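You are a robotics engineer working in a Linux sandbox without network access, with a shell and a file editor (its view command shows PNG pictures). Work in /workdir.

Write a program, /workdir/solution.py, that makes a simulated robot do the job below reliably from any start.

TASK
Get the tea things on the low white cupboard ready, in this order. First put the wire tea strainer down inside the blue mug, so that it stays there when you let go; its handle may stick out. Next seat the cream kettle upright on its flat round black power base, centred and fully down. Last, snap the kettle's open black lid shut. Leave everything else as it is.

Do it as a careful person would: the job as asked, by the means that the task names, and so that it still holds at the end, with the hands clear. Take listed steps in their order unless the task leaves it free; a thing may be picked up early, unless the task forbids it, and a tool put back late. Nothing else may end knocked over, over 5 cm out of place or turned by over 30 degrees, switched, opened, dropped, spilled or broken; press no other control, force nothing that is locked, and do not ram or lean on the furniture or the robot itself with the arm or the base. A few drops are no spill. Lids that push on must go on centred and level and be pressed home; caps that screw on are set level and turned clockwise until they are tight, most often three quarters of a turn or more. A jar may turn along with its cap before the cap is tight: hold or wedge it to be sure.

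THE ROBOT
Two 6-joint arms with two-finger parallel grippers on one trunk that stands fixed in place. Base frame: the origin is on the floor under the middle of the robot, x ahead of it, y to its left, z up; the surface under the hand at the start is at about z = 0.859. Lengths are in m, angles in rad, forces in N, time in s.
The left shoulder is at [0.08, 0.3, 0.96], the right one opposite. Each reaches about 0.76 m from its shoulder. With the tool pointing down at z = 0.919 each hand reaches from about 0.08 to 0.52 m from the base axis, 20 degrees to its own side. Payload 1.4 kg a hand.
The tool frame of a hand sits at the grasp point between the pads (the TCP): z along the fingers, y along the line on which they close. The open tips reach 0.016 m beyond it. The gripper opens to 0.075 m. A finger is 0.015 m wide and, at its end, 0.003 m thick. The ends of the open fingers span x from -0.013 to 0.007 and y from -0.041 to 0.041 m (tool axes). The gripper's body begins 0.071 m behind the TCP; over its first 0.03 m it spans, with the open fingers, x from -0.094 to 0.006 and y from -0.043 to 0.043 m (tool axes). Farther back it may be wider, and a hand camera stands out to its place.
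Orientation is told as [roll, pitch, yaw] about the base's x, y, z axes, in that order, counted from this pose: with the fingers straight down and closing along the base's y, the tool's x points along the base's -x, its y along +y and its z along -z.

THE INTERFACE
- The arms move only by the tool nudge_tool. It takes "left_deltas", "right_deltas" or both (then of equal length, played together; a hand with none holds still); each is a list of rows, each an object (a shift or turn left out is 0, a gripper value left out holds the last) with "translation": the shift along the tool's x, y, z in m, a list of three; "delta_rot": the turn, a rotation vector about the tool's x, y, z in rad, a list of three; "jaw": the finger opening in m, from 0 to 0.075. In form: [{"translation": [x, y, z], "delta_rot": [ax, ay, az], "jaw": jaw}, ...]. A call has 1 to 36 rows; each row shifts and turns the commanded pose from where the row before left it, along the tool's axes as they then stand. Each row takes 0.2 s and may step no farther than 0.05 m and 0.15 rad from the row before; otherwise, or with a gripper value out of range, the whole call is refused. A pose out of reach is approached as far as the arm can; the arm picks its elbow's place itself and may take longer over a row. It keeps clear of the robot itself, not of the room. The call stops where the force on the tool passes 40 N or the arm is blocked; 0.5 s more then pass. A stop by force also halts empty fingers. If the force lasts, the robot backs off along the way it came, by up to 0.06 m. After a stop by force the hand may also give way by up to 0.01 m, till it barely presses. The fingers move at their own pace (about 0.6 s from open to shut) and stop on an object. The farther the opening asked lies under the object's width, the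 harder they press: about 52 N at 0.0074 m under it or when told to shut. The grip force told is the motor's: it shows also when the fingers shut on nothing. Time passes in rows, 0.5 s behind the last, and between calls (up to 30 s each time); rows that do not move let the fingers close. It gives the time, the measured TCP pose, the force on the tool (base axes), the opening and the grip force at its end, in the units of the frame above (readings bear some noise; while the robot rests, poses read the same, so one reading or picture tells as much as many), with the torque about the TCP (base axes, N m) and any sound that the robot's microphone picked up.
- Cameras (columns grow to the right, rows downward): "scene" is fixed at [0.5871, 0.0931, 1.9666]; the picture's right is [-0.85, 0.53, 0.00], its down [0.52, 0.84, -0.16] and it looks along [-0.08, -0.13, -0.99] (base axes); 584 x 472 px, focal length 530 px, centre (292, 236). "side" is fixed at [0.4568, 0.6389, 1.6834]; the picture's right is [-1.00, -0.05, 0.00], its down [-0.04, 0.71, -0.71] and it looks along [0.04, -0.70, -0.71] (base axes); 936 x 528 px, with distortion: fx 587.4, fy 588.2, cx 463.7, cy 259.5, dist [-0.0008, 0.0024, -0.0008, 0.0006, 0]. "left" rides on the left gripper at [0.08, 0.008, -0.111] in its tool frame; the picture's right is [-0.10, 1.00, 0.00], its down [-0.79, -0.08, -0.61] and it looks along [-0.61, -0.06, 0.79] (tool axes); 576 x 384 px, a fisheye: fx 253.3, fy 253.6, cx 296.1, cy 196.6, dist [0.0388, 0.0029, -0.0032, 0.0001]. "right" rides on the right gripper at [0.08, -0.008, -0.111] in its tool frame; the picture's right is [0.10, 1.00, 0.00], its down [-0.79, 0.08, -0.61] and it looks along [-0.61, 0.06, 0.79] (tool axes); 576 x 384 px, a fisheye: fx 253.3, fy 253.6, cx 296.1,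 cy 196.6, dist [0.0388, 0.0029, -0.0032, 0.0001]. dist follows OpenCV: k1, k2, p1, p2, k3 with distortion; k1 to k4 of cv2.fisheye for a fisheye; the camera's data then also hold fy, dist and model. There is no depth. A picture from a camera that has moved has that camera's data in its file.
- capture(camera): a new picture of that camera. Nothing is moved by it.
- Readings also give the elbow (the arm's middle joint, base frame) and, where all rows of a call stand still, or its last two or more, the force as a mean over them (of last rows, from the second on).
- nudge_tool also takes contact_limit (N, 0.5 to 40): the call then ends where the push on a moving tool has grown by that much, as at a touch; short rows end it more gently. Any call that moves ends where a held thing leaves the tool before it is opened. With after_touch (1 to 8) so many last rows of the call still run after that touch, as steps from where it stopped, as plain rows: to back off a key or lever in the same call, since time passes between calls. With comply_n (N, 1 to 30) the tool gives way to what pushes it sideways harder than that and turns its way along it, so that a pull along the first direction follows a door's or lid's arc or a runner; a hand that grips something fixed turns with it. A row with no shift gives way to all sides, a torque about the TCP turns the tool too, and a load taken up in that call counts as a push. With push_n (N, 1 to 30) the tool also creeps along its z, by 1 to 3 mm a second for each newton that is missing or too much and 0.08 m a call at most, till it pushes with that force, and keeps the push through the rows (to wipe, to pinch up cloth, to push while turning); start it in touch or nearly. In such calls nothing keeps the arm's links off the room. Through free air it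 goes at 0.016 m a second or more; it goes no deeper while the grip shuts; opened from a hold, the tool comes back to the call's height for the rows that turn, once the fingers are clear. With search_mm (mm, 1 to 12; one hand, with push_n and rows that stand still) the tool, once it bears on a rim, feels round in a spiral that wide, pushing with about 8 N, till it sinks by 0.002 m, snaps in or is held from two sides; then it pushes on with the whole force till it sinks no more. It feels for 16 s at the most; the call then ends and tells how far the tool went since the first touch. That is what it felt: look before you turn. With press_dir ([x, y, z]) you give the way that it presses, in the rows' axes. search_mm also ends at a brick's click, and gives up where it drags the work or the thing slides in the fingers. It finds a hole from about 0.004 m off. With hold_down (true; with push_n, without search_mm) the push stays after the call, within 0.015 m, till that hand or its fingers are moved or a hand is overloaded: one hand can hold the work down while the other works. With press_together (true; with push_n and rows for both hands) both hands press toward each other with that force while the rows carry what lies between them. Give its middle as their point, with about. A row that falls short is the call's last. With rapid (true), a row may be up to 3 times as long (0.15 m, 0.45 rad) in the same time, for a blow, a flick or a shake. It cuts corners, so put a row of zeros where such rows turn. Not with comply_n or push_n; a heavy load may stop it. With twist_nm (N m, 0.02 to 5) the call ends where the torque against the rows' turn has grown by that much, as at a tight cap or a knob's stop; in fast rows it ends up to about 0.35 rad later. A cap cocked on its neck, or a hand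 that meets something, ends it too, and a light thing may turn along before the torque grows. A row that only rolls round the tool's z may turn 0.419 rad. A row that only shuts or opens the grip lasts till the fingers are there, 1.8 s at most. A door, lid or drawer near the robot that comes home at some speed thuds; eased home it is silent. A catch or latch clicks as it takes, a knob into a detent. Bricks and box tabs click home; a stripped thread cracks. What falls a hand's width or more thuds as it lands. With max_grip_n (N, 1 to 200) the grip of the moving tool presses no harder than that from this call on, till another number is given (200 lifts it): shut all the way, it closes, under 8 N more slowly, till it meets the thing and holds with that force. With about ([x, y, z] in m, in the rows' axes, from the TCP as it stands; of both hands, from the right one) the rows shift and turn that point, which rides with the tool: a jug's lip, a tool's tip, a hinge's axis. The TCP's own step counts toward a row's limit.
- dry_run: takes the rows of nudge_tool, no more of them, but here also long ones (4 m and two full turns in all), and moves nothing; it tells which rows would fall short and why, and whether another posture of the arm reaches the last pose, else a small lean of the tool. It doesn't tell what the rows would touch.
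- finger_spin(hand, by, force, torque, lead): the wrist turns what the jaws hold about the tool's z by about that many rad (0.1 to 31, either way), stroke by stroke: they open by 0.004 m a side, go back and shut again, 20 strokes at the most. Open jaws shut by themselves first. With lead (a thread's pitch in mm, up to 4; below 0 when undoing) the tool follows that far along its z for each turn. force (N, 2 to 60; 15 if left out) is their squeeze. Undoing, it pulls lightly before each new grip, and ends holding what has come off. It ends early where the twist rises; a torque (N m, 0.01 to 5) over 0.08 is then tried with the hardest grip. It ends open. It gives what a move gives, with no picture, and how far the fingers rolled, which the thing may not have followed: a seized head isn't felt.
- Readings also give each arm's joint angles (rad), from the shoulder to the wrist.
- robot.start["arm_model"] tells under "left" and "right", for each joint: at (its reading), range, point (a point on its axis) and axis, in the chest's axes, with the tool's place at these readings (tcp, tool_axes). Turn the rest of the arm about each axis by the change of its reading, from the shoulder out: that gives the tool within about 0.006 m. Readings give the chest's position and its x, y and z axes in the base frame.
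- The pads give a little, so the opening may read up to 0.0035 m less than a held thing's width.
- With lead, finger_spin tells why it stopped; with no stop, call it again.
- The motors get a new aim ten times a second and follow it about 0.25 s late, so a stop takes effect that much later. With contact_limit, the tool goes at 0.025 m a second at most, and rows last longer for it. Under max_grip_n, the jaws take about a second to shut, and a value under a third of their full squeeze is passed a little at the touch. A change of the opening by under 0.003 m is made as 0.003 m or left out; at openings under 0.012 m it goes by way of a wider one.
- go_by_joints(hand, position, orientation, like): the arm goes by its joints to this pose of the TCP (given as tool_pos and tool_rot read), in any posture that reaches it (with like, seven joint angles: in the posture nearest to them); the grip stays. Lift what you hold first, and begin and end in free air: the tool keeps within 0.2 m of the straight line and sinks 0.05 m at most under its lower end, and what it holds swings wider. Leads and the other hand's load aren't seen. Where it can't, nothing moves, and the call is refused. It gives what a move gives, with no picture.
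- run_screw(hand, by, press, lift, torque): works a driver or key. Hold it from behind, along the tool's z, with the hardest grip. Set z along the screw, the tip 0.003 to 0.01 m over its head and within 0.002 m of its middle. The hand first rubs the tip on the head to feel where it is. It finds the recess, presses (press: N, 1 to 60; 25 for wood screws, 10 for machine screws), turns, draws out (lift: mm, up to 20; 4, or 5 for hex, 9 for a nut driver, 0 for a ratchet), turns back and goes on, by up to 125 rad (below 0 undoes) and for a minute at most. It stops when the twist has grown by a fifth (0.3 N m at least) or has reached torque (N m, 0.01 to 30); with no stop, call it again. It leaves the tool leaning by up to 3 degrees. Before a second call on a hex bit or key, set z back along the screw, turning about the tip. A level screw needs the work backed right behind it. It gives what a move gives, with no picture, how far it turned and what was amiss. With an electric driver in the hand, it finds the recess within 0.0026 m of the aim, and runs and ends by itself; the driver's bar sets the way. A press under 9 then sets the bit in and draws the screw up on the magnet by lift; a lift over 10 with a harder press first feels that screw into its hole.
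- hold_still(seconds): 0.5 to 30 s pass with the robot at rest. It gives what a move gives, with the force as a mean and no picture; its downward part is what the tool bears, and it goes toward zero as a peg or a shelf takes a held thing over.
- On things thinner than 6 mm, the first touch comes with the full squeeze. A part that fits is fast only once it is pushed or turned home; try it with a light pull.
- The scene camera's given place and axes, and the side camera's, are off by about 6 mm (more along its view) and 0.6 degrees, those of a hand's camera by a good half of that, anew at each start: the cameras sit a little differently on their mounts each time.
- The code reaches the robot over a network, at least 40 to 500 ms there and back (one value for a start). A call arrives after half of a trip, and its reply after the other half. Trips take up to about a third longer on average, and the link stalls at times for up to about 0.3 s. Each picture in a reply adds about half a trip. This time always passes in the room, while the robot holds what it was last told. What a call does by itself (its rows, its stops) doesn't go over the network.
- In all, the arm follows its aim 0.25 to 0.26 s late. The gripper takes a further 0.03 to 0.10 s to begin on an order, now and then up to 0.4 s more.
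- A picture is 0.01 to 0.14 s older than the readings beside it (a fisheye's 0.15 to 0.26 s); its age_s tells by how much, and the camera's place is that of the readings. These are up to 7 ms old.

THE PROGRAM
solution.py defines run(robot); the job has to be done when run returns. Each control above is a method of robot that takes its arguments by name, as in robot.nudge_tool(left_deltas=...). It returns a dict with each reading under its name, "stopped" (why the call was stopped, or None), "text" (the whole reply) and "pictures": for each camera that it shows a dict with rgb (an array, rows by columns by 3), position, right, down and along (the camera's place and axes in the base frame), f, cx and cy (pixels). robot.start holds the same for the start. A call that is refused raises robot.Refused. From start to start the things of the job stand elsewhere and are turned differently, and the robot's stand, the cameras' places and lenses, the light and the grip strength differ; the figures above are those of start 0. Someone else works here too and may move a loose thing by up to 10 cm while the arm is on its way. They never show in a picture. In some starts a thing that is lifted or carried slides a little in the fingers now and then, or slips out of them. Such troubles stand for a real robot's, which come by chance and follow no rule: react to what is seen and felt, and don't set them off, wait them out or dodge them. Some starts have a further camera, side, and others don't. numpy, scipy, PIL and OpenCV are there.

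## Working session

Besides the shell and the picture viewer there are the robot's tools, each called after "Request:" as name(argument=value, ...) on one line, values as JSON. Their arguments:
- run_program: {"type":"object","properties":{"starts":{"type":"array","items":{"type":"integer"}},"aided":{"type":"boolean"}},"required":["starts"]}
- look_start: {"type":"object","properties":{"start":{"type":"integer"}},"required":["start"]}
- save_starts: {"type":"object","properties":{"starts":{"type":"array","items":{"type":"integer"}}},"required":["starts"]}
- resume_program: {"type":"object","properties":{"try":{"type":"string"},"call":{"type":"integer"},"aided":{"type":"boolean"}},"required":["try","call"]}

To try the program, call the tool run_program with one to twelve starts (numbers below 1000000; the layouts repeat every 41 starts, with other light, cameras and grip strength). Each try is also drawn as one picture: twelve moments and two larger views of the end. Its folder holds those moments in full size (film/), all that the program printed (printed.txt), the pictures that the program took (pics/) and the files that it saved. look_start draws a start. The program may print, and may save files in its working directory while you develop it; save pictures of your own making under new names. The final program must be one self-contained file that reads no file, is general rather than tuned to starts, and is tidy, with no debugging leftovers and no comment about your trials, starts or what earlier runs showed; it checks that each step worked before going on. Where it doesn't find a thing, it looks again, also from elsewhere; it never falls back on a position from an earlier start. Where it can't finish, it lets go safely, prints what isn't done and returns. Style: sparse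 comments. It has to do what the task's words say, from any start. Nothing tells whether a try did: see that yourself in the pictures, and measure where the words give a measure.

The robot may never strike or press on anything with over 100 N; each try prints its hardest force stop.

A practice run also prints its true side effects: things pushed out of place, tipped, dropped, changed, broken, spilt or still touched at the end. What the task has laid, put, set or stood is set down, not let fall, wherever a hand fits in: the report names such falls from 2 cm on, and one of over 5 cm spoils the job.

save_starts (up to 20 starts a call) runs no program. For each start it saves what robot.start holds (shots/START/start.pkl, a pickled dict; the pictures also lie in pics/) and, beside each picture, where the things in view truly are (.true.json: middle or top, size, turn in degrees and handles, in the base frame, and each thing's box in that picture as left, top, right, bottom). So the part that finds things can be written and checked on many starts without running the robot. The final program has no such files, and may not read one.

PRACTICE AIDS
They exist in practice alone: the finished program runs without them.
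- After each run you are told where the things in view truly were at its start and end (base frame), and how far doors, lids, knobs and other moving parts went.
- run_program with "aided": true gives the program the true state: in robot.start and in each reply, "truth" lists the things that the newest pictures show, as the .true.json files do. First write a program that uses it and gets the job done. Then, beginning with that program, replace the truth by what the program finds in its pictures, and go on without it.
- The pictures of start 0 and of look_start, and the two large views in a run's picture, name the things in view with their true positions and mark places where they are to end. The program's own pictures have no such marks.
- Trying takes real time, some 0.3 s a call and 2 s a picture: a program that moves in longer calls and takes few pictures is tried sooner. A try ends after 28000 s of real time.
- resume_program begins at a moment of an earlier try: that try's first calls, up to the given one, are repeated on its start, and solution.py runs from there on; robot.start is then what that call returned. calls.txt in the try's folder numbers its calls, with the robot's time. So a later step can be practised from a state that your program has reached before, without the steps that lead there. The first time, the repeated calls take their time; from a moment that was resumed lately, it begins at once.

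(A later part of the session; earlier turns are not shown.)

Request:
run_program(starts=[61,62,63,64,66,67,68,69,70,72])

```text
start 61: the program ran to its end; ended at 210 s after 149 calls; force stops 0; side effects: none; picture: runs/073_start61/film.png
truly, at the start (base frame, m): tea strainer middle [0.406, -0.176, 0.884], turned 86.0 degrees; mug top [0.558, -0.135, 0.867], turned 8.0 degrees; kettle middle [0.517, 0.019, 0.958], turned 180.0 degrees; kettle base top [0.676, 0.133, 0.877], turned -116.0 degrees; kettle lid middle [0.495, 0.018, 1.116], turned to 82.0 degrees (shut 0.0, open 82.0); blender speed dial middle [0.477, -0.34, 0.945], turned to 0.0 degrees (shut 0.0, open 120.0); kettle switch middle [0.493, 0.115, 0.882], turned to -0.0 degrees (shut 0.0, open 14.0); right cupboard door middle [0.367, -0.294, 0.67], turned to 0.0 degrees (shut 0.0, open 108.0); left cupboard door middle [0.367, 0.154, 0.67], turned to 0.0 degrees (shut 0.0, open 108.0); blender middle [0.57, -0.34, 0.935], turned -90.0 degrees; mug middle [0.576, -0.132, 0.907], turned 8.0 degrees; kettle base middle [0.676, 0.133, 0.871], turned -116.0 degrees; blender jug middle [0.57, -0.365, 1.113], turned -90.0 degrees; blender lid middle [0.57, -0.34, 1.222], turned -90.0 degrees
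truly, at the end (base frame, m): tea strainer middle [0.578, -0.128, 0.95], turned -155.0 degrees; mug top [0.561, -0.135, 0.867], turned 7.0 degrees; kettle middle [0.643, 0.141, 0.974], turned 166.0 degrees; kettle base top [0.676, 0.133, 0.877], turned -116.0 degrees; kettle lid middle [0.67, 0.133, 1.075], turned to -0.0 degrees (shut 0.0, open 82.0); blender speed dial middle [0.477, -0.34, 0.945], turned to 0.0 degrees (shut 0.0, open 120.0); blender jug middle [0.57, -0.365, 1.113], turned -90.0 degrees; blender lid middle [0.57, -0.34, 1.222], turned -90.0 degrees; blender middle [0.57, -0.34, 0.935], turned -90.0 degrees; kettle switch middle [0.643, 0.24, 0.898], turned to 0.0 degrees (shut 0.0, open 14.0)
truly, parts that move: kettle lid turns from 0 (shut) to 82 (open) degrees: 82 at the start, -0 to 82 on the way, -0 at the end; blender speed dial turns from 0 (shut) to 120 (open) degrees: 0 at the start, 0 to 0 on the way, 0 at the end; kettle switch turns from 0 (shut) to 14 (open) degrees: -0 at the start, -0 to -0 on the way, 0 at the end; right cupboard door turns from 0 (shut) to 108 (open) degrees: 0 at the start, 0 to 0 on the way, 0 at the end; left cupboard door turns from 0 (shut) to 108 (open) degrees: 0 at the start, 0 to 0 on the way, 0 at the end
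Done: looking round.
Done: strainer in the mug.
Done: kettle on its base.
Done: lid shut.
Done: last check.

start 62: the program ran to its end; ended at 206 s after 142 calls; force stops 0; side effects: none; picture: runs/073_start62/film.png
truly, at the start (base frame, m): tea strainer middle [0.39, -0.23, 0.884], turned -90.0 degrees; mug top [0.493, -0.168, 0.867], turned -100.0 degrees; kettle middle [0.467, -0.031, 0.958], turned -180.0 degrees; kettle base top [0.627, 0.084, 0.877], turned 176.0 degrees; kettle lid middle [0.445, -0.032, 1.116], turned to 82.0 degrees (shut 0.0, open 82.0); blender speed dial middle [0.427, -0.39, 0.945], turned to 0.0 degrees (shut 0.0, open 120.0); right cupboard door middle [0.317, -0.344, 0.67], turned to 0.0 degrees (shut 0.0, open 108.0); mug middle [0.49, -0.186, 0.907], turned -100.0 degrees; blender middle [0.52, -0.39, 0.935], turned -90.0 degrees; kettle switch middle [0.443, 0.065, 0.882], turned to 0.0 degrees (shut 0.0, open 14.0); left cupboard door middle [0.317, 0.104, 0.67], turned to 0.0 degrees (shut 0.0, open 108.0); blender jug middle [0.52, -0.415, 1.113], turned -90.0 degrees; kettle base middle [0.627, 0.084, 0.871], turned 176.0 degrees; blender cord middle [0.712, -0.29, 0.889]; blender lid middle [0.52, -0.39, 1.222], turned -90.0 degrees
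truly, at the end (base frame, m): tea strainer middle [0.508, -0.164, 0.952], turned -156.0 degrees; mug top [0.494, -0.171, 0.867], turned -101.0 degrees; kettle middle [0.595, 0.095, 0.974], turned 159.0 degrees; kettle base top [0.627, 0.084, 0.877], turned 176.0 degrees; kettle lid middle [0.621, 0.084, 1.075], turned to -0.0 degrees (shut 0.0, open 82.0); blender jug middle [0.52, -0.415, 1.113], turned -90.0 degrees; blender speed dial middle [0.427, -0.39, 0.945], turned to 0.0 degrees (shut 0.0, open 120.0); blender lid middle [0.52, -0.39, 1.222], turned -90.0 degrees; blender middle [0.52, -0.39, 0.935], turned -90.0 degrees; mug middle [0.49, -0.189, 0.907], turned -101.0 degrees; kettle switch middle [0.607, 0.193, 0.898], turned to 0.0 degrees (shut 0.0, open 14.0)
truly, parts that move: kettle lid turns from 0 (shut) to 82 (open) degrees: 82 at the start, -0 to 82 on the way, -0 at the end; blender speed dial turns from 0 (shut) to 120 (open) degrees: 0 at the start, 0 to 0 on the way, 0 at the end; right cupboard door turns from 0 (shut) to 108 (open) degrees: 0 at the start, 0 to 0 on the way, 0 at the end; kettle switch turns from 0 (shut) to 14 (open) degrees: 0 at the start, 0 to 0 on the way, 0 at the end; left cupboard door turns from 0 (shut) to 108 (open) degrees: 0 at the start, 0 to 0 on the way, 0 at the end
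Done: looking round.
Done: strainer in the mug.
Done: kettle on its base.
Done: lid shut.
Done: last check.

start 63: the program ran to its end; ended at 283 s after 177 calls; force stops 0; side effects: none; picture: runs/073_start63/film.png
truly, at the start (base frame, m): tea strainer middle [0.47, -0.24, 0.884], turned 93.0 degrees; mug top [0.663, -0.177, 0.867], turned -107.0 degrees; kettle middle [0.569, -0.03, 0.958], turned -180.0 degrees; kettle base top [0.628, 0.245, 0.877], turned 178.0 degrees; kettle lid middle [0.547, -0.031, 1.116], turned to 81.9 degrees (shut 0.0, open 82.0); blender speed dial middle [0.527, -0.39, 0.945], turned to 0.0 degrees (shut 0.0, open 120.0); right cupboard door middle [0.417, -0.344, 0.67], turned to 0.0 degrees (shut 0.0, open 108.0); kettle base middle [0.628, 0.245, 0.871], turned 178.0 degrees; blender middle [0.62, -0.39, 0.935], turned -90.0 degrees; kettle switch middle [0.545, 0.067, 0.882], turned to -0.0 degrees (shut 0.0, open 14.0); left cupboard door middle [0.417, 0.104, 0.67], turned to 0.0 degrees (shut 0.0, open 108.0); mug middle [0.658, -0.194, 0.907], turned -107.0 degrees; blender jug middle [0.62, -0.415, 1.113], turned -90.0 degrees; kettle base cord middle [0.739, 0.075, 0.915]; blender lid middle [0.62, -0.39, 1.222], turned -90.0 degrees; blender cord middle [0.812, -0.29, 0.889]
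truly, at the end (base frame, m): tea strainer middle [0.679, -0.171, 0.953], turned -172.0 degrees; mug top [0.664, -0.174, 0.867], turned -108.0 degrees; kettle middle [0.597, 0.247, 0.974], turned 174.0 degrees; kettle base top [0.628, 0.245, 0.877], turned 178.0 degrees; kettle lid middle [0.624, 0.243, 1.075], turned to -0.0 degrees (shut 0.0, open 82.0); blender speed dial middle [0.527, -0.39, 0.945], turned to 0.0 degrees (shut 0.0, open 120.0); blender jug middle [0.62, -0.415, 1.113], turned -90.0 degrees; blender lid middle [0.62, -0.39, 1.222], turned -90.0 degrees; kettle switch middle [0.582, 0.345, 0.898], turned to 0.0 degrees (shut 0.0, open 14.0); blender middle [0.62, -0.39, 0.935], turned -90.0 degrees; kettle base middle [0.628, 0.245, 0.871], turned 178.0 degrees
truly, parts that move: kettle lid turns from 0 (shut) to 82 (open) degrees: 81.9 at the start, -0 to 81.9 on the way, -0 at the end; blender speed dial turns from 0 (shut) to 120 (open) degrees: 0 at the start, 0 to 0 on the way, 0 at the end; right cupboard door turns from 0 (shut) to 108 (open) degrees: 0 at the start, 0 to 0 on the way, 0 at the end; kettle switch turns from 0 (shut) to 14 (open) degrees: -0 at the start, -0 to 0.1 on the way, 0 at the end; left cupboard door turns from 0 (shut) to 108 (open) degrees: 0 at the start, 0 to 0 on the way, 0 at the end
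Done: looking round.
Done: strainer in the mug.
Trying again: the kettle can't be carried on: it has slipped in the fingers.
Done: kettle on its base.
Done: lid shut.
Done: last check.

start 64: the program ran to its end; ended at 233 s after 158 calls; force stops 0; side effects: none; picture: runs/073_start64/film.png
truly, at the start (base frame, m): tea strainer middle [0.421, -0.218, 0.884], turned -90.0 degrees; mug top [0.556, -0.17, 0.867], turned 173.0 degrees; kettle middle [0.518, 0.019, 0.958], turned -180.0 degrees; kettle base top [0.675, 0.131, 0.877], turned 84.0 degrees; kettle lid middle [0.496, 0.019, 1.116], turned to 82.0 degrees (shut 0.0, open 82.0); blender speed dial middle [0.477, -0.34, 0.945], turned to 0.0 degrees (shut 0.0, open 120.0); kettle switch middle [0.493, 0.116, 0.882], turned to 0.0 degrees (shut 0.0, open 14.0); right cupboard door middle [0.367, -0.294, 0.67], turned to 0.0 degrees (shut 0.0, open 108.0); left cupboard door middle [0.367, 0.154, 0.67], turned to 0.0 degrees (shut 0.0, open 108.0); blender middle [0.57, -0.34, 0.935], turned -90.0 degrees; mug middle [0.538, -0.168, 0.907], turned 173.0 degrees; blender drive middle [0.57, -0.34, 1.006], turned to 0.0 degrees (shut 0.0, open 180.0); kettle base middle [0.675, 0.131, 0.871], turned 84.0 degrees; blender jug middle [0.57, -0.365, 1.113], turned -90.0 degrees; kettle base cord middle [0.72, 0.134, 0.91]; blender lid middle [0.57, -0.34, 1.222], turned -90.0 degrees
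truly, at the end (base frame, m): tea strainer middle [0.577, -0.163, 0.952], turned -166.0 degrees; mug top [0.561, -0.167, 0.867], turned 178.0 degrees; kettle middle [0.642, 0.135, 0.978], turned 161.0 degrees; kettle base top [0.675, 0.132, 0.877], turned 80.0 degrees; kettle lid middle [0.665, 0.119, 1.079], turned to -0.0 degrees (shut 0.0, open 82.0); blender speed dial middle [0.477, -0.34, 0.945], turned to 0.0 degrees (shut 0.0, open 120.0); blender jug middle [0.57, -0.365, 1.113], turned -90.0 degrees; blender lid middle [0.57, -0.34, 1.222], turned -90.0 degrees; blender drive middle [0.57, -0.34, 1.006], turned to 0.0 degrees (shut 0.0, open 180.0); blender middle [0.57, -0.34, 0.935], turned -90.0 degrees; mug middle [0.543, -0.167, 0.907], turned 178.0 degrees; kettle switch middle [0.653, 0.239, 0.909], turned to 0.0 degrees (shut 0.0, open 14.0)
truly, parts that move: kettle lid turns from 0 (shut) to 82 (open) degrees: 82 at the start, -0 to 82 on the way, -0 at the end; blender speed dial turns from 0 (shut) to 120 (open) degrees: 0 at the start, 0 to 0 on the way, 0 at the end; kettle switch turns from 0 (shut) to 14 (open) degrees: 0 at the start, 0 to 0 on the way, 0 at the end; right cupboard door turns from 0 (shut) to 108 (open) degrees: 0 at the start, 0 to 0 on the way, 0 at the end; left cupboard door turns from 0 (shut) to 108 (open) degrees: 0 at the start, 0 to 0 on the way, 0 at the end; blender drive turns from 0 (shut) to 180 (open) degrees: 0 at the start, 0 to 0 on the way, 0 at the end
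Done: looking round.
Done: strainer in the mug.
The base's cord is in the way, so the kettle may not sit level and fully down.
Done: kettle on its base.
Done: lid shut.
Done: last check.

start 66: the program ran to its end; ended at 259 s after 159 calls; force stops 0; side effects: none; picture: runs/073_start66/film.png
truly, at the start (base frame, m): tea strainer middle [0.47, -0.217, 0.884], turned 82.0 degrees; mug top [0.702, -0.083, 0.867], turned -12.0 degrees; kettle middle [0.569, 0.07, 0.958], turned -180.0 degrees; kettle base top [0.657, 0.28, 0.877], turned -158.0 degrees; kettle lid middle [0.547, 0.069, 1.116], turned to 81.9 degrees (shut 0.0, open 82.0); blender speed dial middle [0.527, -0.29, 0.945], turned to 0.0 degrees (shut 0.0, open 120.0); kettle switch middle [0.545, 0.167, 0.882], turned to -0.0 degrees (shut 0.0, open 14.0); right cupboard door middle [0.417, -0.244, 0.67], turned to 0.0 degrees (shut 0.0, open 108.0); blender middle [0.62, -0.29, 0.935], turned -90.0 degrees; left cupboard door middle [0.417, 0.204, 0.67], turned to 0.0 degrees (shut 0.0, open 108.0); kettle base middle [0.657, 0.28, 0.871], turned -158.0 degrees; blender jug middle [0.62, -0.315, 1.113], turned -90.0 degrees; mug middle [0.72, -0.087, 0.907], turned -12.0 degrees; blender lid middle [0.62, -0.29, 1.222], turned -90.0 degrees; kettle base cord middle [0.786, 0.122, 0.891]; blender cord middle [0.812, -0.19, 0.889]
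truly, at the end (base frame, m): tea strainer middle [0.719, -0.082, 0.954], turned -162.0 degrees; mug top [0.707, -0.086, 0.867], turned -9.0 degrees; kettle middle [0.624, 0.28, 0.974], turned 179.0 degrees; kettle base top [0.657, 0.28, 0.877], turned -158.0 degrees; kettle lid middle [0.652, 0.279, 1.075], turned to -0.0 degrees (shut 0.0, open 82.0); blender speed dial middle [0.527, -0.29, 0.945], turned to 0.0 degrees (shut 0.0, open 120.0); blender jug middle [0.62, -0.315, 1.113], turned -90.0 degrees; blender lid middle [0.62, -0.29, 1.222], turned -90.0 degrees; kettle switch middle [0.601, 0.376, 0.898], turned to 0.0 degrees (shut 0.0, open 14.0); blender middle [0.62, -0.29, 0.935], turned -90.0 degrees
truly, parts that move: kettle lid turns from 0 (shut) to 82 (open) degrees: 81.9 at the start, -0 to 81.9 on the way, -0 at the end; blender speed dial turns from 0 (shut) to 120 (open) degrees: 0 at the start, 0 to 0 on the way, 0 at the end; kettle switch turns from 0 (shut) to 14 (open) degrees: -0 at the start, -0 to -0 on the way, 0 at the end; right cupboard door turns from 0 (shut) to 108 (open) degrees: 0 at the start, 0 to 0 on the way, 0 at the end; left cupboard door turns from 0 (shut) to 108 (open) degrees: 0 at the start, 0 to 0 on the way, 0 at the end
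Done: looking round.
Trying again: the strainer didn't go into the mug.
Done: strainer in the mug.
Done: kettle on its base.
Done: lid shut.
Done: last check.

start 67: the program ran to its end; ended at 290 s after 184 calls; force stops 0; side effects: none; picture: runs/073_start67/film.png
truly, at the start (base frame, m): tea strainer middle [0.49, -0.13, 0.884], turned -90.0 degrees; mug top [0.613, -0.112, 0.867], turned 108.0 degrees; kettle middle [0.569, 0.07, 0.958], turned -180.0 degrees; kettle base top [0.546, 0.335, 0.877], turned -108.0 degrees; kettle lid middle [0.547, 0.069, 1.116], turned to 81.9 degrees (shut 0.0, open 82.0); blender speed dial middle [0.527, -0.29, 0.945], turned to 0.0 degrees (shut 0.0, open 120.0); kettle base middle [0.546, 0.335, 0.871], turned -108.0 degrees; kettle switch middle [0.545, 0.167, 0.882], turned to -0.0 degrees (shut 0.0, open 14.0); right cupboard door middle [0.417, -0.244, 0.67], turned to 0.0 degrees (shut 0.0, open 108.0); blender middle [0.62, -0.29, 0.935], turned -90.0 degrees; left cupboard door middle [0.417, 0.204, 0.67], turned to 0.0 degrees (shut 0.0, open 108.0); mug middle [0.607, -0.095, 0.907], turned 108.0 degrees; blender jug middle [0.62, -0.315, 1.113], turned -90.0 degrees; kettle base cord middle [0.749, 0.202, 0.918]; blender lid middle [0.62, -0.29, 1.222], turned -90.0 degrees; blender cord middle [0.812, -0.19, 0.889]
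truly, at the end (base frame, m): tea strainer middle [0.634, -0.104, 0.956], turned -160.0 degrees; mug top [0.615, -0.111, 0.867], turned 109.0 degrees; kettle middle [0.514, 0.333, 0.974], turned -175.0 degrees; kettle base top [0.546, 0.335, 0.877], turned -109.0 degrees; kettle lid middle [0.542, 0.335, 1.075], turned to -0.0 degrees (shut 0.0, open 82.0); kettle switch middle [0.482, 0.428, 0.898], turned to 0.0 degrees (shut 0.0, open 14.0); blender speed dial middle [0.527, -0.29, 0.945], turned to 0.0 degrees (shut 0.0, open 120.0); blender jug middle [0.62, -0.315, 1.113], turned -90.0 degrees; blender lid middle [0.62, -0.29, 1.222], turned -90.0 degrees; kettle base middle [0.546, 0.335, 0.871], turned -109.0 degrees; blender middle [0.62, -0.29, 0.935], turned -90.0 degrees
truly, parts that move: kettle lid turns from 0 (shut) to 82 (open) degrees: 81.9 at the start, -0 to 82 on the way, -0 at the end; blender speed dial turns from 0 (shut) to 120 (open) degrees: 0 at the start, 0 to 0 on the way, 0 at the end; kettle switch turns from 0 (shut) to 14 (open) degrees: -0 at the start, -0 to -0 on the way, 0 at the end; right cupboard door turns from 0 (shut) to 108 (open) degrees: 0 at the start, 0 to 0 on the way, 0 at the end; left cupboard door turns from 0 (shut) to 108 (open) degrees: 0 at the start, 0 to 0 on the way, 0 at the end
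Done: looking round.
Trying again: the right hand was stopped: stopped in row 8 (right hand): the held thing left the tool; the commanded pose is now the measured one.
Trying again: the strainer doesn't lie as it seemed to.
Done: strainer in the mug.
Done: kettle on its base.
Done: lid shut.
Done: last check.

start 68: the program ran to its end; ended at 203 s after 139 calls; force stops 0; side effects: none; picture: runs/073_start68/film.png
truly, at the start (base frame, m): tea strainer middle [0.44, -0.18, 0.884], turned -90.0 degrees; mug top [0.574, -0.168, 0.867], turned 18.0 degrees; kettle middle [0.516, 0.018, 0.958], turned -179.0 degrees; kettle base top [0.689, 0.137, 0.877], turned 174.0 degrees; kettle lid middle [0.494, 0.018, 1.116], turned to 82.0 degrees (shut 0.0, open 82.0); blender speed dial middle [0.477, -0.34, 0.945], turned to 0.0 degrees (shut 0.0, open 120.0); kettle switch middle [0.49, 0.115, 0.882], turned to 0.0 degrees (shut 0.0, open 14.0); right cupboard door middle [0.367, -0.294, 0.67], turned to 0.0 degrees (shut 0.0, open 108.0); left cupboard door middle [0.367, 0.154, 0.67], turned to 0.0 degrees (shut 0.0, open 108.0); blender middle [0.57, -0.34, 0.935], turned -90.0 degrees; mug middle [0.591, -0.163, 0.907], turned 18.0 degrees; kettle base middle [0.689, 0.137, 0.871], turned 174.0 degrees; blender jug middle [0.57, -0.365, 1.113], turned -90.0 degrees; blender lid middle [0.57, -0.34, 1.222], turned -90.0 degrees
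truly, at the end (base frame, m): tea strainer middle [0.594, -0.162, 0.957], turned -163.0 degrees; mug top [0.579, -0.166, 0.867], turned 18.0 degrees; kettle middle [0.657, 0.144, 0.974], turned 166.0 degrees; kettle base top [0.689, 0.137, 0.877], turned 174.0 degrees; kettle lid middle [0.684, 0.136, 1.075], turned to -0.0 degrees (shut 0.0, open 82.0); blender speed dial middle [0.477, -0.34, 0.945], turned to 0.0 degrees (shut 0.0, open 120.0); blender jug middle [0.57, -0.365, 1.113], turned -90.0 degrees; blender lid middle [0.57, -0.34, 1.222], turned -90.0 degrees; blender middle [0.57, -0.34, 0.935], turned -90.0 degrees; mug middle [0.596, -0.161, 0.907], turned 18.0 degrees
truly, parts that move: kettle lid turns from 0 (shut) to 82 (open) degrees: 82 at the start, -0 to 82 on the way, -0 at the end; blender speed dial turns from 0 (shut) to 120 (open) degrees: 0 at the start, 0 to 0 on the way, 0 at the end; kettle switch turns from 0 (shut) to 14 (open) degrees: 0 at the start, 0 to 0 on the way, 0 at the end; right cupboard door turns from 0 (shut) to 108 (open) degrees: 0 at the start, 0 to 0 on the way, 0 at the end; left cupboard door turns from 0 (shut) to 108 (open) degrees: 0 at the start, 0 to 0 on the way, 0 at the end
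Done: looking round.
Done: strainer in the mug.
Done: kettle on its base.
Done: lid shut.
Done: last check.

start 69: the program ran to its end; ended at 207 s after 137 calls; force stops 0; side effects: none; picture: runs/073_start69/film.png
truly, at the start (base frame, m): tea strainer middle [0.413, -0.222, 0.884], turned -90.0 degrees; mug top [0.546, -0.231, 0.867], turned 42.0 degrees; kettle middle [0.517, -0.031, 0.958], turned 180.0 degrees; kettle base top [0.677, 0.084, 0.877], turned -52.0 degrees; kettle lid middle [0.495, -0.031, 1.116], turned to 82.0 degrees (shut 0.0, open 82.0); blender speed dial middle [0.477, -0.39, 0.945], turned to 0.0 degrees (shut 0.0, open 120.0); right cupboard door middle [0.367, -0.344, 0.67], turned to 0.0 degrees (shut 0.0, open 108.0); mug middle [0.559, -0.219, 0.907], turned 42.0 degrees; kettle switch middle [0.494, 0.066, 0.882], turned to 0.0 degrees (shut 0.0, open 14.0); blender middle [0.57, -0.39, 0.935], turned -90.0 degrees; left cupboard door middle [0.367, 0.104, 0.67], turned to 0.0 degrees (shut 0.0, open 108.0); blender drive middle [0.57, -0.39, 1.006], turned to 0.0 degrees (shut 0.0, open 180.0); blender jug middle [0.57, -0.415, 1.113], turned -90.0 degrees; kettle base middle [0.677, 0.084, 0.871], turned -52.0 degrees; blender lid middle [0.57, -0.39, 1.222], turned -90.0 degrees
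truly, at the end (base frame, m): tea strainer middle [0.561, -0.231, 0.951], turned -178.0 degrees; mug top [0.543, -0.232, 0.867], turned 43.0 degrees; kettle middle [0.647, 0.094, 0.974], turned 161.0 degrees; kettle base top [0.677, 0.084, 0.877], turned -52.0 degrees; kettle lid middle [0.673, 0.084, 1.075], turned to -0.0 degrees (shut 0.0, open 82.0); blender speed dial middle [0.477, -0.39, 0.945], turned to 0.0 degrees (shut 0.0, open 120.0); blender jug middle [0.57, -0.415, 1.113], turned -90.0 degrees; blender lid middle [0.57, -0.39, 1.222], turned -90.0 degrees; blender drive middle [0.57, -0.39, 1.006], turned to 0.0 degrees (shut 0.0, open 180.0); blender middle [0.57, -0.39, 0.935], turned -90.0 degrees; mug middle [0.556, -0.22, 0.907], turned 43.0 degrees
truly, parts that move: kettle lid turns from 0 (shut) to 82 (open) degrees: 82 at the start, -0 to 82 on the way, -0 at the end; blender speed dial turns from 0 (shut) to 120 (open) degrees: 0 at the start, 0 to 0 on the way, 0 at the end; right cupboard door turns from 0 (shut) to 108 (open) degrees: 0 at the start, 0 to 0 on the way, 0 at the end; kettle switch turns from 0 (shut) to 14 (open) degrees: 0 at the start, 0 to 0 on the way, 0 at the end; left cupboard door turns from 0 (shut) to 108 (open) degrees: 0 at the start, 0 to 0 on the way, 0 at the end; blender drive turns from 0 (shut) to 180 (open) degrees: 0 at the start, 0 to 0 on the way, 0 at the end
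Done: looking round.
Done: strainer in the mug.
Done: kettle on its base.
Done: lid shut.
Done: last check.

start 70: the program ran to its end; ended at 243 s after 179 calls; force stops 0; side effects: none; picture: runs/073_start70/film.png
truly, at the start (base frame, m): tea strainer middle [0.49, -0.18, 0.884], turned -90.0 degrees; mug top [0.594, -0.128, 0.867], turned -103.0 degrees; kettle middle [0.569, 0.02, 0.958], turned -180.0 degrees; kettle base top [0.712, 0.25, 0.877], turned -171.0 degrees; kettle lid middle [0.547, 0.019, 1.116], turned to 81.9 degrees (shut 0.0, open 82.0); blender speed dial middle [0.527, -0.34, 0.945], turned to 0.0 degrees (shut 0.0, open 120.0); right cupboard door middle [0.417, -0.294, 0.67], turned to 0.0 degrees (shut 0.0, open 108.0); blender middle [0.62, -0.34, 0.935], turned -90.0 degrees; kettle switch middle [0.545, 0.117, 0.882], turned to -0.0 degrees (shut 0.0, open 14.0); blender drive middle [0.62, -0.34, 1.006], turned to 0.0 degrees (shut 0.0, open 180.0); mug middle [0.59, -0.145, 0.907], turned -103.0 degrees; left cupboard door middle [0.417, 0.154, 0.67], turned to 0.0 degrees (shut 0.0, open 108.0); blender jug middle [0.62, -0.365, 1.113], turned -90.0 degrees; kettle base middle [0.712, 0.25, 0.871], turned -171.0 degrees; blender lid middle [0.62, -0.34, 1.222], turned -90.0 degrees; blender cord middle [0.812, -0.24, 0.889]
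truly, at the end (base frame, m): tea strainer middle [0.618, -0.119, 0.957], turned -158.0 degrees; mug top [0.598, -0.127, 0.867], turned -106.0 degrees; kettle middle [0.678, 0.251, 0.974], turned 175.0 degrees; kettle base top [0.712, 0.25, 0.877], turned -170.0 degrees; kettle lid middle [0.706, 0.249, 1.075], turned to -0.0 degrees (shut 0.0, open 82.0); blender speed dial middle [0.527, -0.34, 0.945], turned to 0.0 degrees (shut 0.0, open 120.0); blender jug middle [0.62, -0.365, 1.113], turned -90.0 degrees; blender lid middle [0.62, -0.34, 1.222], turned -90.0 degrees; blender drive middle [0.62, -0.34, 1.006], turned to 0.0 degrees (shut 0.0, open 180.0); blender middle [0.62, -0.34, 0.935], turned -90.0 degrees; kettle switch middle [0.662, 0.349, 0.898], turned to 0.0 degrees (shut 0.0, open 14.0)
truly, parts that move: kettle lid turns from 0 (shut) to 82 (open) degrees: 81.9 at the start, -0 to 81.9 on the way, -0 at the end; blender speed dial turns from 0 (shut) to 120 (open) degrees: 0 at the start, 0 to 0 on the way, 0 at the end; right cupboard door turns from 0 (shut) to 108 (open) degrees: 0 at the start, 0 to 0 on the way, 0 at the end; kettle switch turns from 0 (shut) to 14 (open) degrees: -0 at the start, -0 to -0 on the way, 0 at the end; blender drive turns from 0 (shut) to 180 (open) degrees: 0 at the start, 0 to 0 on the way, 0 at the end; left cupboard door turns from 0 (shut) to 108 (open) degrees: 0 at the start, 0 to 0 on the way, 0 at the end
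Done: looking round.
Done: strainer in the mug.
Done: kettle on its base.
Done: lid shut.
Done: last check.

start 72: the program ran to its end; ended at 200 s after 152 calls; force stops 0; side effects: none; picture: runs/073_start72/film.png
truly, at the start (base frame, m): tea strainer middle [0.49, -0.18, 0.884], turned -90.0 degrees; mug top [0.614, -0.135, 0.867], turned -41.0 degrees; kettle middle [0.569, 0.02, 0.958], turned -180.0 degrees; kettle base top [0.512, 0.228, 0.877], turned -102.0 degrees; kettle lid middle [0.547, 0.019, 1.116], turned to 81.9 degrees (shut 0.0, open 82.0); kettle base middle [0.512, 0.228, 0.871], turned -102.0 degrees; blender speed dial middle [0.527, -0.34, 0.945], turned to 0.0 degrees (shut 0.0, open 120.0); right cupboard door middle [0.417, -0.294, 0.67], turned to 0.0 degrees (shut 0.0, open 108.0); blender middle [0.62, -0.34, 0.935], turned -90.0 degrees; kettle switch middle [0.545, 0.117, 0.882], turned to -0.0 degrees (shut 0.0, open 14.0); left cupboard door middle [0.417, 0.154, 0.67], turned to 0.0 degrees (shut 0.0, open 108.0); mug middle [0.628, -0.147, 0.907], turned -41.0 degrees; blender jug middle [0.62, -0.365, 1.113], turned -90.0 degrees; kettle base cord middle [0.735, 0.128, 0.917]; blender lid middle [0.62, -0.34, 1.222], turned -90.0 degrees; blender cord middle [0.812, -0.24, 0.889]
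truly, at the end (base frame, m): tea strainer middle [0.629, -0.131, 0.955], turned -159.0 degrees; mug top [0.617, -0.135, 0.867], turned -41.0 degrees; kettle middle [0.481, 0.236, 0.974], turned 171.0 degrees; kettle base top [0.512, 0.228, 0.877], turned -102.0 degrees; kettle lid middle [0.508, 0.231, 1.075], turned to -0.0 degrees (shut 0.0, open 82.0); kettle switch middle [0.471, 0.335, 0.898], turned to 0.0 degrees (shut 0.0, open 14.0); blender speed dial middle [0.527, -0.34, 0.945], turned to 0.0 degrees (shut 0.0, open 120.0); blender jug middle [0.62, -0.365, 1.113], turned -90.0 degrees; blender lid middle [0.62, -0.34, 1.222], turned -90.0 degrees; kettle base middle [0.512, 0.228, 0.871], turned -102.0 degrees; blender middle [0.62, -0.34, 0.935], turned -90.0 degrees
truly, parts that move: kettle lid turns from 0 (shut) to 82 (open) degrees: 81.9 at the start, -0 to 81.9 on the way, -0 at the end; blender speed dial turns from 0 (shut) to 120 (open) degrees: 0 at the start, 0 to 0 on the way, 0 at the end; right cupboard door turns from 0 (shut) to 108 (open) degrees: 0 at the start, 0 to 0 on the way, 0 at the end; kettle switch turns from 0 (shut) to 14 (open) degrees: -0 at the start, -0 to -0 on the way, 0 at the end; left cupboard door turns from 0 (shut) to 108 (open) degrees: 0 at the start, 0 to 0 on the way, 0 at the end
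Done: looking round.
Done: strainer in the mug.
Done: kettle on its base.
Done: lid shut.
Done: last check.
```

```bash
cd /workdir; cp solution.py keep/solution_073.py; cp -r src keep/src_073; ls runs | tail -3
```

```text
073_start69
073_start70
073_start72
```

```bash
cd /workdir; python - <<'P'
import numpy as np
R={61:((.578,-.128),(.561,-.135),(.558,-.135),(.643,.141,.974,166),(.676,.133)),
62:((.508,-.164),(.494,-.171),(.493,-.168),(.595,.095,.974,159),(.627,.084)),
63:((.679,-.171),(.664,-.174),(.663,-.177),(.597,.247,.974,174),(.628,.245)),
64:((.577,-.163),(.561,-.167),(.556,-.17),(.642,.135,.978,161),(.675,.132)),
66:((.719,-.082),(.707,-.086),(.702,-.083),(.624,.28,.974,179),(.657,.28)),
67:((.634,-.104),(.615,-.111),(.613,-.112),(.514,.333,.974,-175),(.546,.335)),
68:((.594,-.162),(.579,-.166),(.574,-.168),(.657,.144,.974,166),(.689,.137)),
69:((.561,-.231),(.543,-.232),(.546,-.231),(.647,.094,.974,161),(.677,.084)),
70:((.618,-.119),(.598,-.127),(.594,-.128),(.678,.251,.974,175),(.712,.25)),
72:((.629,-.131),(.617,-.135),(.614,-.135),(.481,.236,.974,171),(.512,.228))}
for s,(S,M,M0,K,B) in R.items():
    a=np.radians(K[3]); ax=np.array(K[:2])-0.0315*np.array([np.cos(a),np.sin(a)])
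    print(s,'strainer-mug %.0f mm, mug moved %.0f mm, kettle off centre %.1f mm, above seat %.0f mm'%(1e3*np.hypot(*np.subtract(S,M)),1e3*np.hypot(*np.subtract(M,M0)),1e3*np.hypot(*(ax-B)),1e3*(K[2]-.974)))
P
for f in 14 15 16 23 24; do echo "== $f"; head -c 2600 dev/exp$f.py; done
```

```text
61 strainer-mug 18 mm, mug moved 3 mm, kettle off centre 2.5 mm, above seat 0 mm
62 strainer-mug 16 mm, mug moved 3 mm, kettle off centre 2.6 mm, above seat 0 mm
63 strainer-mug 15 mm, mug moved 3 mm, kettle off centre 1.3 mm, above seat 0 mm
64 strainer-mug 16 mm, mug moved 6 mm, kettle off centre 7.9 mm, above seat 4 mm
66 strainer-mug 13 mm, mug moved 6 mm, kettle off centre 1.6 mm, above seat 0 mm
67 strainer-mug 20 mm, mug moved 2 mm, kettle off centre 1.0 mm, above seat 0 mm
68 strainer-mug 16 mm, mug moved 5 mm, kettle off centre 1.6 mm, above seat 0 mm
69 strainer-mug 18 mm, mug moved 3 mm, kettle off centre 0.3 mm, above seat 0 mm
70 strainer-mug 22 mm, mug moved 4 mm, kettle off centre 3.1 mm, above seat 0 mm
72 strainer-mug 13 mm, mug moved 3 mm, kettle off centre 3.1 mm, above seat 0 mm
== 14
SHOT=[0]
def shot(B,tag,cams=('scene','side','left')):
    for cam in cams:
        try: r=B.robot.capture(camera=cam)
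        except Exception as e: continue
        d=r['pictures'][cam]; p=Picture(d); c=B.sight.where('base')[:3,3]+0.02*UP; im=(255*(d['rgb']/255.)**0.5).astype('u1')
        if cam=='left': im=im[::-1,::-1][:,96:480].copy(); im=cv2.resize(im,(300,300),interpolation=cv2.INTER_AREA)
        else:
            uv=p.pixels(spot(np.linalg.inv(p.pose),c)); k=300/(0.36*d['f']/np.linalg.norm(p.pose[:3,3]-c))
            im=cv2.warpAffine(im,np.float32([[k,0,150-uv[0]*k],[0,k,150-uv[1]*k]]),(300,300),flags=cv2.INTER_CUBIC)
        cv2.putText(im,tag,(5,20),0,0.6,(255,255,0),2); cv2.imwrite(f'c{SHOT[0]:02d}.png',im[...,::-1]); SHOT[0]+=1
        if cam=='scene':
            for t in r.get('truth',[]):
                if t['name'] in('kettle base cord','kettle base') and 'top' not in t: print('   ',tag,t['name'],t['centre'],t.get('yaw'),t.get('corners') if 'cord' in t['name'] else '')
def run(robot):
    B=Job(robot); h='left'
    try:
        B.get_ready(); c=B.sight.where('base')[:3,3]*[1,1,0]+TABLE*UP
        def at(p,yaw,dip): 
            ax=tool_axes(yaw,dip); return pose(c+p-ax@[0,0,0.012],ax)
        G=at([-0.008,-0.003,0.024],-0.4,0.72)
        B.travel(h,over(G,0.06),0.06); B.look(h); B.sight.ground_base(); c=B.sight.where('base')[:3,3]; G=at([-0.008,-0.003,0.024],-0.4,0.72); shot(B,'before')
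        B.settle(h,G,0.002); print('jaw',B.grip(h,0.0)); shot(B,'pinched')
        D=at([-0.03,-0.105,0.012],-0.5,0.72)
        B.slide(h,shifted(G,0.015*UP),shifted(D,0.025*UP)); shot(B,'over'); B.settle(h,D,0.002); shot(B,'down'); print(B.sight.jaw[h])
        B.grip(h,0.02); B.slide(h,over(B.tool(h),0.07)); shot(B,'free'); B.go_home(h); B.robot.hold_still(seconds=10); shot(B,'later')
    except Trouble as e: print('TROUBLE',e)
    pad()
== 15
SHOT=[0]
def shot(B,tag,cams=('scene','side','left')):
    for cam in cams:
        try: r=B.robot.capture(camera=cam)
        except Exception as e: continue
        d=r['pictures'][cam]; p=Picture(d); c=B.sight.where('base')[:3,3]+0.02*UP; im=(255*(d['rgb']/255.)**0.5).astype('u1')
        if cam=='left': im=im[::-1,::-1][:,96:480].copy(); im=cv2.resize(im,(300,300),interpolation=cv2.INTER_AREA)
        else:
            uv=p.pixels(spot(np.linalg.inv(p.pose),c)); k=300/(0.36*d['f']/np.linalg.norm(p.pose[:3,3]-c))
            im=cv2.warpAffine(im,np.float32([[k,0,150-uv[0]*k],[0,k,150-uv[1]*k]]),(300,300),flags=cv2.INTER_CUBIC)
        cv2.putText(im,tag,(5,20),0,0.6,(255,255,0),2); cv2.imwrite(f'c{SHOT[0]:02d}.png',im[...,::-1]); SHOT[0]+=1
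        if cam=='scene':
            for t in r.get('truth',[]):
                if t['name'] in('kettle base cord','kettle base') and 'top' not in t: print('   ',tag,t['name'],t['centre'],t.get('yaw'),t.get('corners') if 'cord' in t['name'] else '')
CARRY_HEIGHT=0.075
def tr(B,tag):
    th={t['name']:t for t in B.robot.capture(camera='scene').get('truth',[]) if 'top' not in t}
    o=''
    if 'kettle' in th: k=th['kettle']; a=np.array(k['centre'])-0.0315*heading(np.radians(k['yaw'])); o+=f" K{a.round(4)} tilt {k.get('tilt')} foot {k.get('foot_top_z')}"
    if 'kettle base' in th: k=th['kettle base']; o+=f" B{k['centre']} {k['yaw']} {k.get('tilt')}"
    print('   TRUE',tag,o)
def lower(self,hand):
    yaw=yaw_of(self.sight.where('kettle')); tr(self,'over')
    for h in (0.045,0.035,0.025,0.018,0.012,0.012):
        self.bear(hand,self.on_base(yaw,h)); self.check_kettle(hand); self.look('scene')
    tr(self,'hover')
    w=self.weight
    for self.weight,h in ((0.85*w,0.006),(0.7*w,0.003),(0.5*w,0.0)):
        self.bear(hand,self.on_base(yaw,h),hanging=False); self.check_kettle(hand); self.look('scene')
    tr(self,'down')
KettleJob.lower_on_base=lower
def run(robot):
    B=Job(robot)
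    try:
        B.get_ready(); tr(B,'start'); m,h,g=B.plan_handle(B.sight.where('kettle')); B.take_handle(h,g)
        try: B.bring_to_base(h)
        except Lost as e: print('LOST',e)
        B.kettle_is_seated=lambda w: B.seating()[0]<0.02
        B.set_kettle_down(h); tr(B,'free'); shot(B,'free'); B.shut_lid(); shot(B,'lid'); B.stand_clear(); tr(B,'end')
    except Trouble as e: print('TROUBLE',e)
    pad()
== 16
SHOT=[0]
def shot(B,tag,cams=('scene','side','left')):
    for cam in cams:
        try: r=B.robot.capture(camera=cam)
        except Exception as e: continue
        d=r['pictures'][cam]; p=Picture(d); c=B.sight.where('base')[:3,3]+0.02*UP; im=(255*(d['rgb']/255.)**0.5).astype('u1')
        if cam=='left': im=im[::-1,::-1][:,96:480].copy(); im=cv2.resize(im,(300,300),interpolation=cv2.INTER_AREA)
        else:
            uv=p.pixels(spot(np.linalg.inv(p.pose),c)); k=300/(0.36*d['f']/np.linalg.norm(p.pose[:3,3]-c))
            im=cv2.warpAffine(im,np.float32([[k,0,150-uv[0]*k],[0,k,150-uv[1]*k]]),(300,300),flags=cv2.INTER_CUBIC)
        cv2.putText(im,tag,(5,20),0,0.6,(255,255,0),2); cv2.imwrite(f'c{SHOT[0]:02d}.png',im[...,::-1]); SHOT[0]+=1
        if cam=='scene':
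            for t in r.get('truth',[]):
                if t['name'] in('kettle base cord','kettle base') and 'top' not in t: print('   ',tag,t['name'],t['centre'],t.get('yaw'),t.get('corners') if 'cord' in t['name'] else '')
def tr(B,tag):
    th={}
    for cam in ('scene','side'):
        try: th.update({t['name']:t for t in B.robot.capture(camera=cam).get('truth',[]) if 'top' not in t})
        except Exception: pass
    o=''
    if 'kettle' in th: k=th['kettle']; a=np.array(k['centre'])-0.0315*heading(np.radians(k['yaw'])); o+=f" K{a.round(4)} tilt {k.get('tilt')}"
    if 'kettle base' in th: k=th['kettle base']; o+=f" B{k['centre']} {k['yaw']} {k.get('tilt')}"
    print('   TRUE',tag,o)
def run(robot):
    B=Job(robot)
    try:
        B.get_ready(); tr(B,'start'); m,h,g=B.plan_handle(B.sight.where('kettle')); B.take_handle(h,g); tr(B,'held'); shot(B,'held',('scene','side'))
        K=B.sight.where('kettle'); away=unit((K-B.sight.where('base'))[:3,3]*[1,1,0])
        for B.weight in (3.5,7.0): B.bear(h,shifted(K,0.001*UP),hanging=False); tr(B,f'w{B.weight}')
        B.weight=8.5
        for d in (0.005,0.012,0.02,0.03,0.04):
            B.bear(h,shifted(K,d*away),hanging=False); tr(B,f'd{d}')
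            if d in (0.02,0.04): shot(B,f'd{d}',('scene','side'))
        B.lift_kettle(h); tr(B,'up'); B.bear(h,upright(B.sight.where('kettle'),0.06)); tr(B,'high'); shot(B,'high',('scene','side'))
        B.set_kettle_down(h)
    except Trouble as e: print('TROUBLE',e)
    pad()
== 23
def true_base(B,tag):
    th=B.robot.capture(camera='scene').get('truth',[])
    b=[t for t in th if t['name']=='kettle base' and 'centre' in t]; c=[t['corners'] for t in th if t['name']=='kettle base cord']
    print('  TRUE',tag,*[(t['centre'],t['yaw'],t['tilt']) for t in b],'tip',spot(B.tool('left'),TIP).round(3),'F',B.reply['left_force'])
    return np.array(b[0]['centre']) if b else None
TIP=np.array([0,0,0.016])
def plan_stroke(B,hand,pts):
    room=B.furnish(hand)
    yaw,dip,roll=combinations(np.arange(-0.6,0.61,0.15),np.arange(0.4,1.3,0.08),[0,0.8,-0.8,1.57,-1.57])
    axes=tool_axes(yaw,dip,roll)
    tools=np.stack([pose(p-axes@TIP+UP*h,axes) for p in pts for h in (0,0.04)])
    e=B.ease(hand,tools,0.0,0.01,touch=('base',)).min(0)
    m=np.minimum(e,0.7)+0.3*dip-0.05*np.abs(roll)-0.1*np.abs(yaw); m[e<0.05]=-9; i=m.argmax()
    print('plan',e[i].round(2),yaw[i].round(2),dip[i].round(2),roll[i]); return axes[i]
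def stroke(B,hand,a,b,force,n):
    axes=plan_stroke(B,hand,[a,(a+b)/2,b]); T=lambda p:pose(p-axes@TIP,axes)
    B.travel(hand,T(a+0.04*UP),0.0); B.look(hand); B.settle(hand,T(a+0.008*UP),0.002,TIP)
    for k in np.r_[0,np.linspace(0,1,n)]:
        q=inverse(hand,T(a+(b-a)*k-0.003*UP))[0]-B.sight.value[hand+' joints']
        way=np.clip((q-B.sight.joints[hand])/0.003,-1,1)
        s=B.command(hand,q-force*sag(hand,q,TIP)+0.8*SLACK*way); true_base(B,f'{k:.2f} {s}')
    B.command(hand,B.sight.joints[hand]); B.slide(hand,shifted(B.tool(hand),0.05*UP))
def run(robot):
    B=Job(robot)
    try:
        B.get_ready(); B.find(*THINGS); c=B.sight.where('base')[:3,3]+SEAT*UP; c0=true_base(B,'start')
        a=c+0.062*heading(1.5); stroke(B,'left',a,a+[-0.2,0.02,0],8,9)
        B.go_home('left'); B.doubted.add('base'); B.find('base'); true_base(B,'pulled')
        c1=B.sight.where('base')[:3,3]+SEAT*UP; d=unit(c-c1)
        stroke(B,'left',c1,c-0.02*d,8,7)
        B.go_home('left'); true_base(B,'back')
    except Trouble as e: print('TROUBLE',e)
    pad()
== 24
def true_base(B,tag):
    th=B.robot.capture(camera='scene').get('truth',[])
    b=[t for t in th if t['name']=='kettle base' and 'centre' in t]; c=[t['corners'] for t in th if t['name']=='kettle base cord']
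    print('  TRUE',tag,*[(t['centre'],t['yaw'],t['tilt']) for t in b],'tip',spot(B.tool('left'),TIP).round(3),'F',B.reply['left_force'])
    return np.array(b[0]['centre']) if b else None
TIP=np.array([0,0,0.016])
def plan_stroke(B,hand,pts):
    room=B.furnish(hand)
    yaw,dip,roll=combinations(np.arange(-0.6,0.61,0.15),np.arange(0.4,1.3,0.08),[0,0.8,-0.8,1.57,-1.57])
    axes=tool_axes(yaw,dip,roll)
    tools=np.stack([pose(p-axes@TIP+UP*h,axes) for p in pts for h in (0,0.04)])
    e=B.ease(hand,tools,0.0,0.01,touch=('base',)).min(0)
    m=np.minimum(e,0.7)+0.3*dip-0.05*np.abs(roll)-0.1*np.abs(yaw); m[e<0.05]=-9; i=m.argmax()
    print('plan',e[i].round(2),yaw[i].round(2),dip[i].round(2),roll[i]); return axes[i]
def stroke(B,hand,a,b,force,n):
    axes=plan_stroke(B,hand,[a,(a+b)/2,b]); T=lambda p:pose(p-axes@TIP,axes)
    B.travel(hand,T(a+0.04*UP),0.0); B.look(hand); B.settle(hand,T(a+0.008*UP),0.002,TIP)
    for k in np.r_[0,np.linspace(0,1,n)]:
        q=inverse(hand,T(a+(b-a)*k-0.003*UP))[0]-B.sight.value[hand+' joints']
        way=np.clip((q-B.sight.joints[hand])/0.003,-1,1)
        s=B.command(hand,q-force*sag(hand,q,TIP)+0.8*SLACK*way); true_base(B,f'{k:.2f} {s}')
    B.command(hand,B.sight.joints[hand]); B.slide(hand,shifted(B.tool(hand),0.05*UP))

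def plan_line(B,hand,pts,jaw,yaws):
    room=B.furnish(hand)
    yaw,dip=combinations(yaws,np.arange(0.4,1.3,0.04))
    axes=tool_axes(yaw,dip)
    tools=np.stack([pose(p-axes@TIPS,axes) for p in pts])
    e=B.ease(hand,tools,jaw,0.01,touch=('base',)).min(0)
    m=np.minimum(e,0.7)+0.3*dip-0.1*np.abs(yaw-np.mean(yaws)); m[e<0.05]=-9; i=m.argmax()
    print('plan',e[i].round(2),yaw[i].round(2),dip[i].round(2)); return [pose(p-axes[i]@TIPS,axes[i]) for p in pts]
def run(robot):
    B=take_over(robot,'065_start5',7,()); hand='left'
    try:
        B.look('scene'); B.find(*THINGS); c=B.sight.where('base')[:3,3]+SEAT*UP; true_base(B,'start')
        a=c+[0.008,-0.037,0]
        T,=plan_line(B,hand,[a],0.03,np.arange(-0.3,0.31,0.1))
        B.travel(hand,shifted(T,0.04*UP),0.03); B.look(hand); B.settle(hand,shifted(T,0.008*UP),0.002,TIPS); B.look(hand); B.settle(hand,shifted(T,-0.002*UP),0.002,TIPS,2)
        B.grip(hand,0.0); print('jaw',B.sight.jaw[hand]); true_base(B,'pinched')
        for p in ([0,-0.005,0.03],[-0.005,-0.04,0.05],[-0.01,-0.08,0.05],[-0.01,-0.11,0.04],[-0.01,-0.125,0.02]):
     
```

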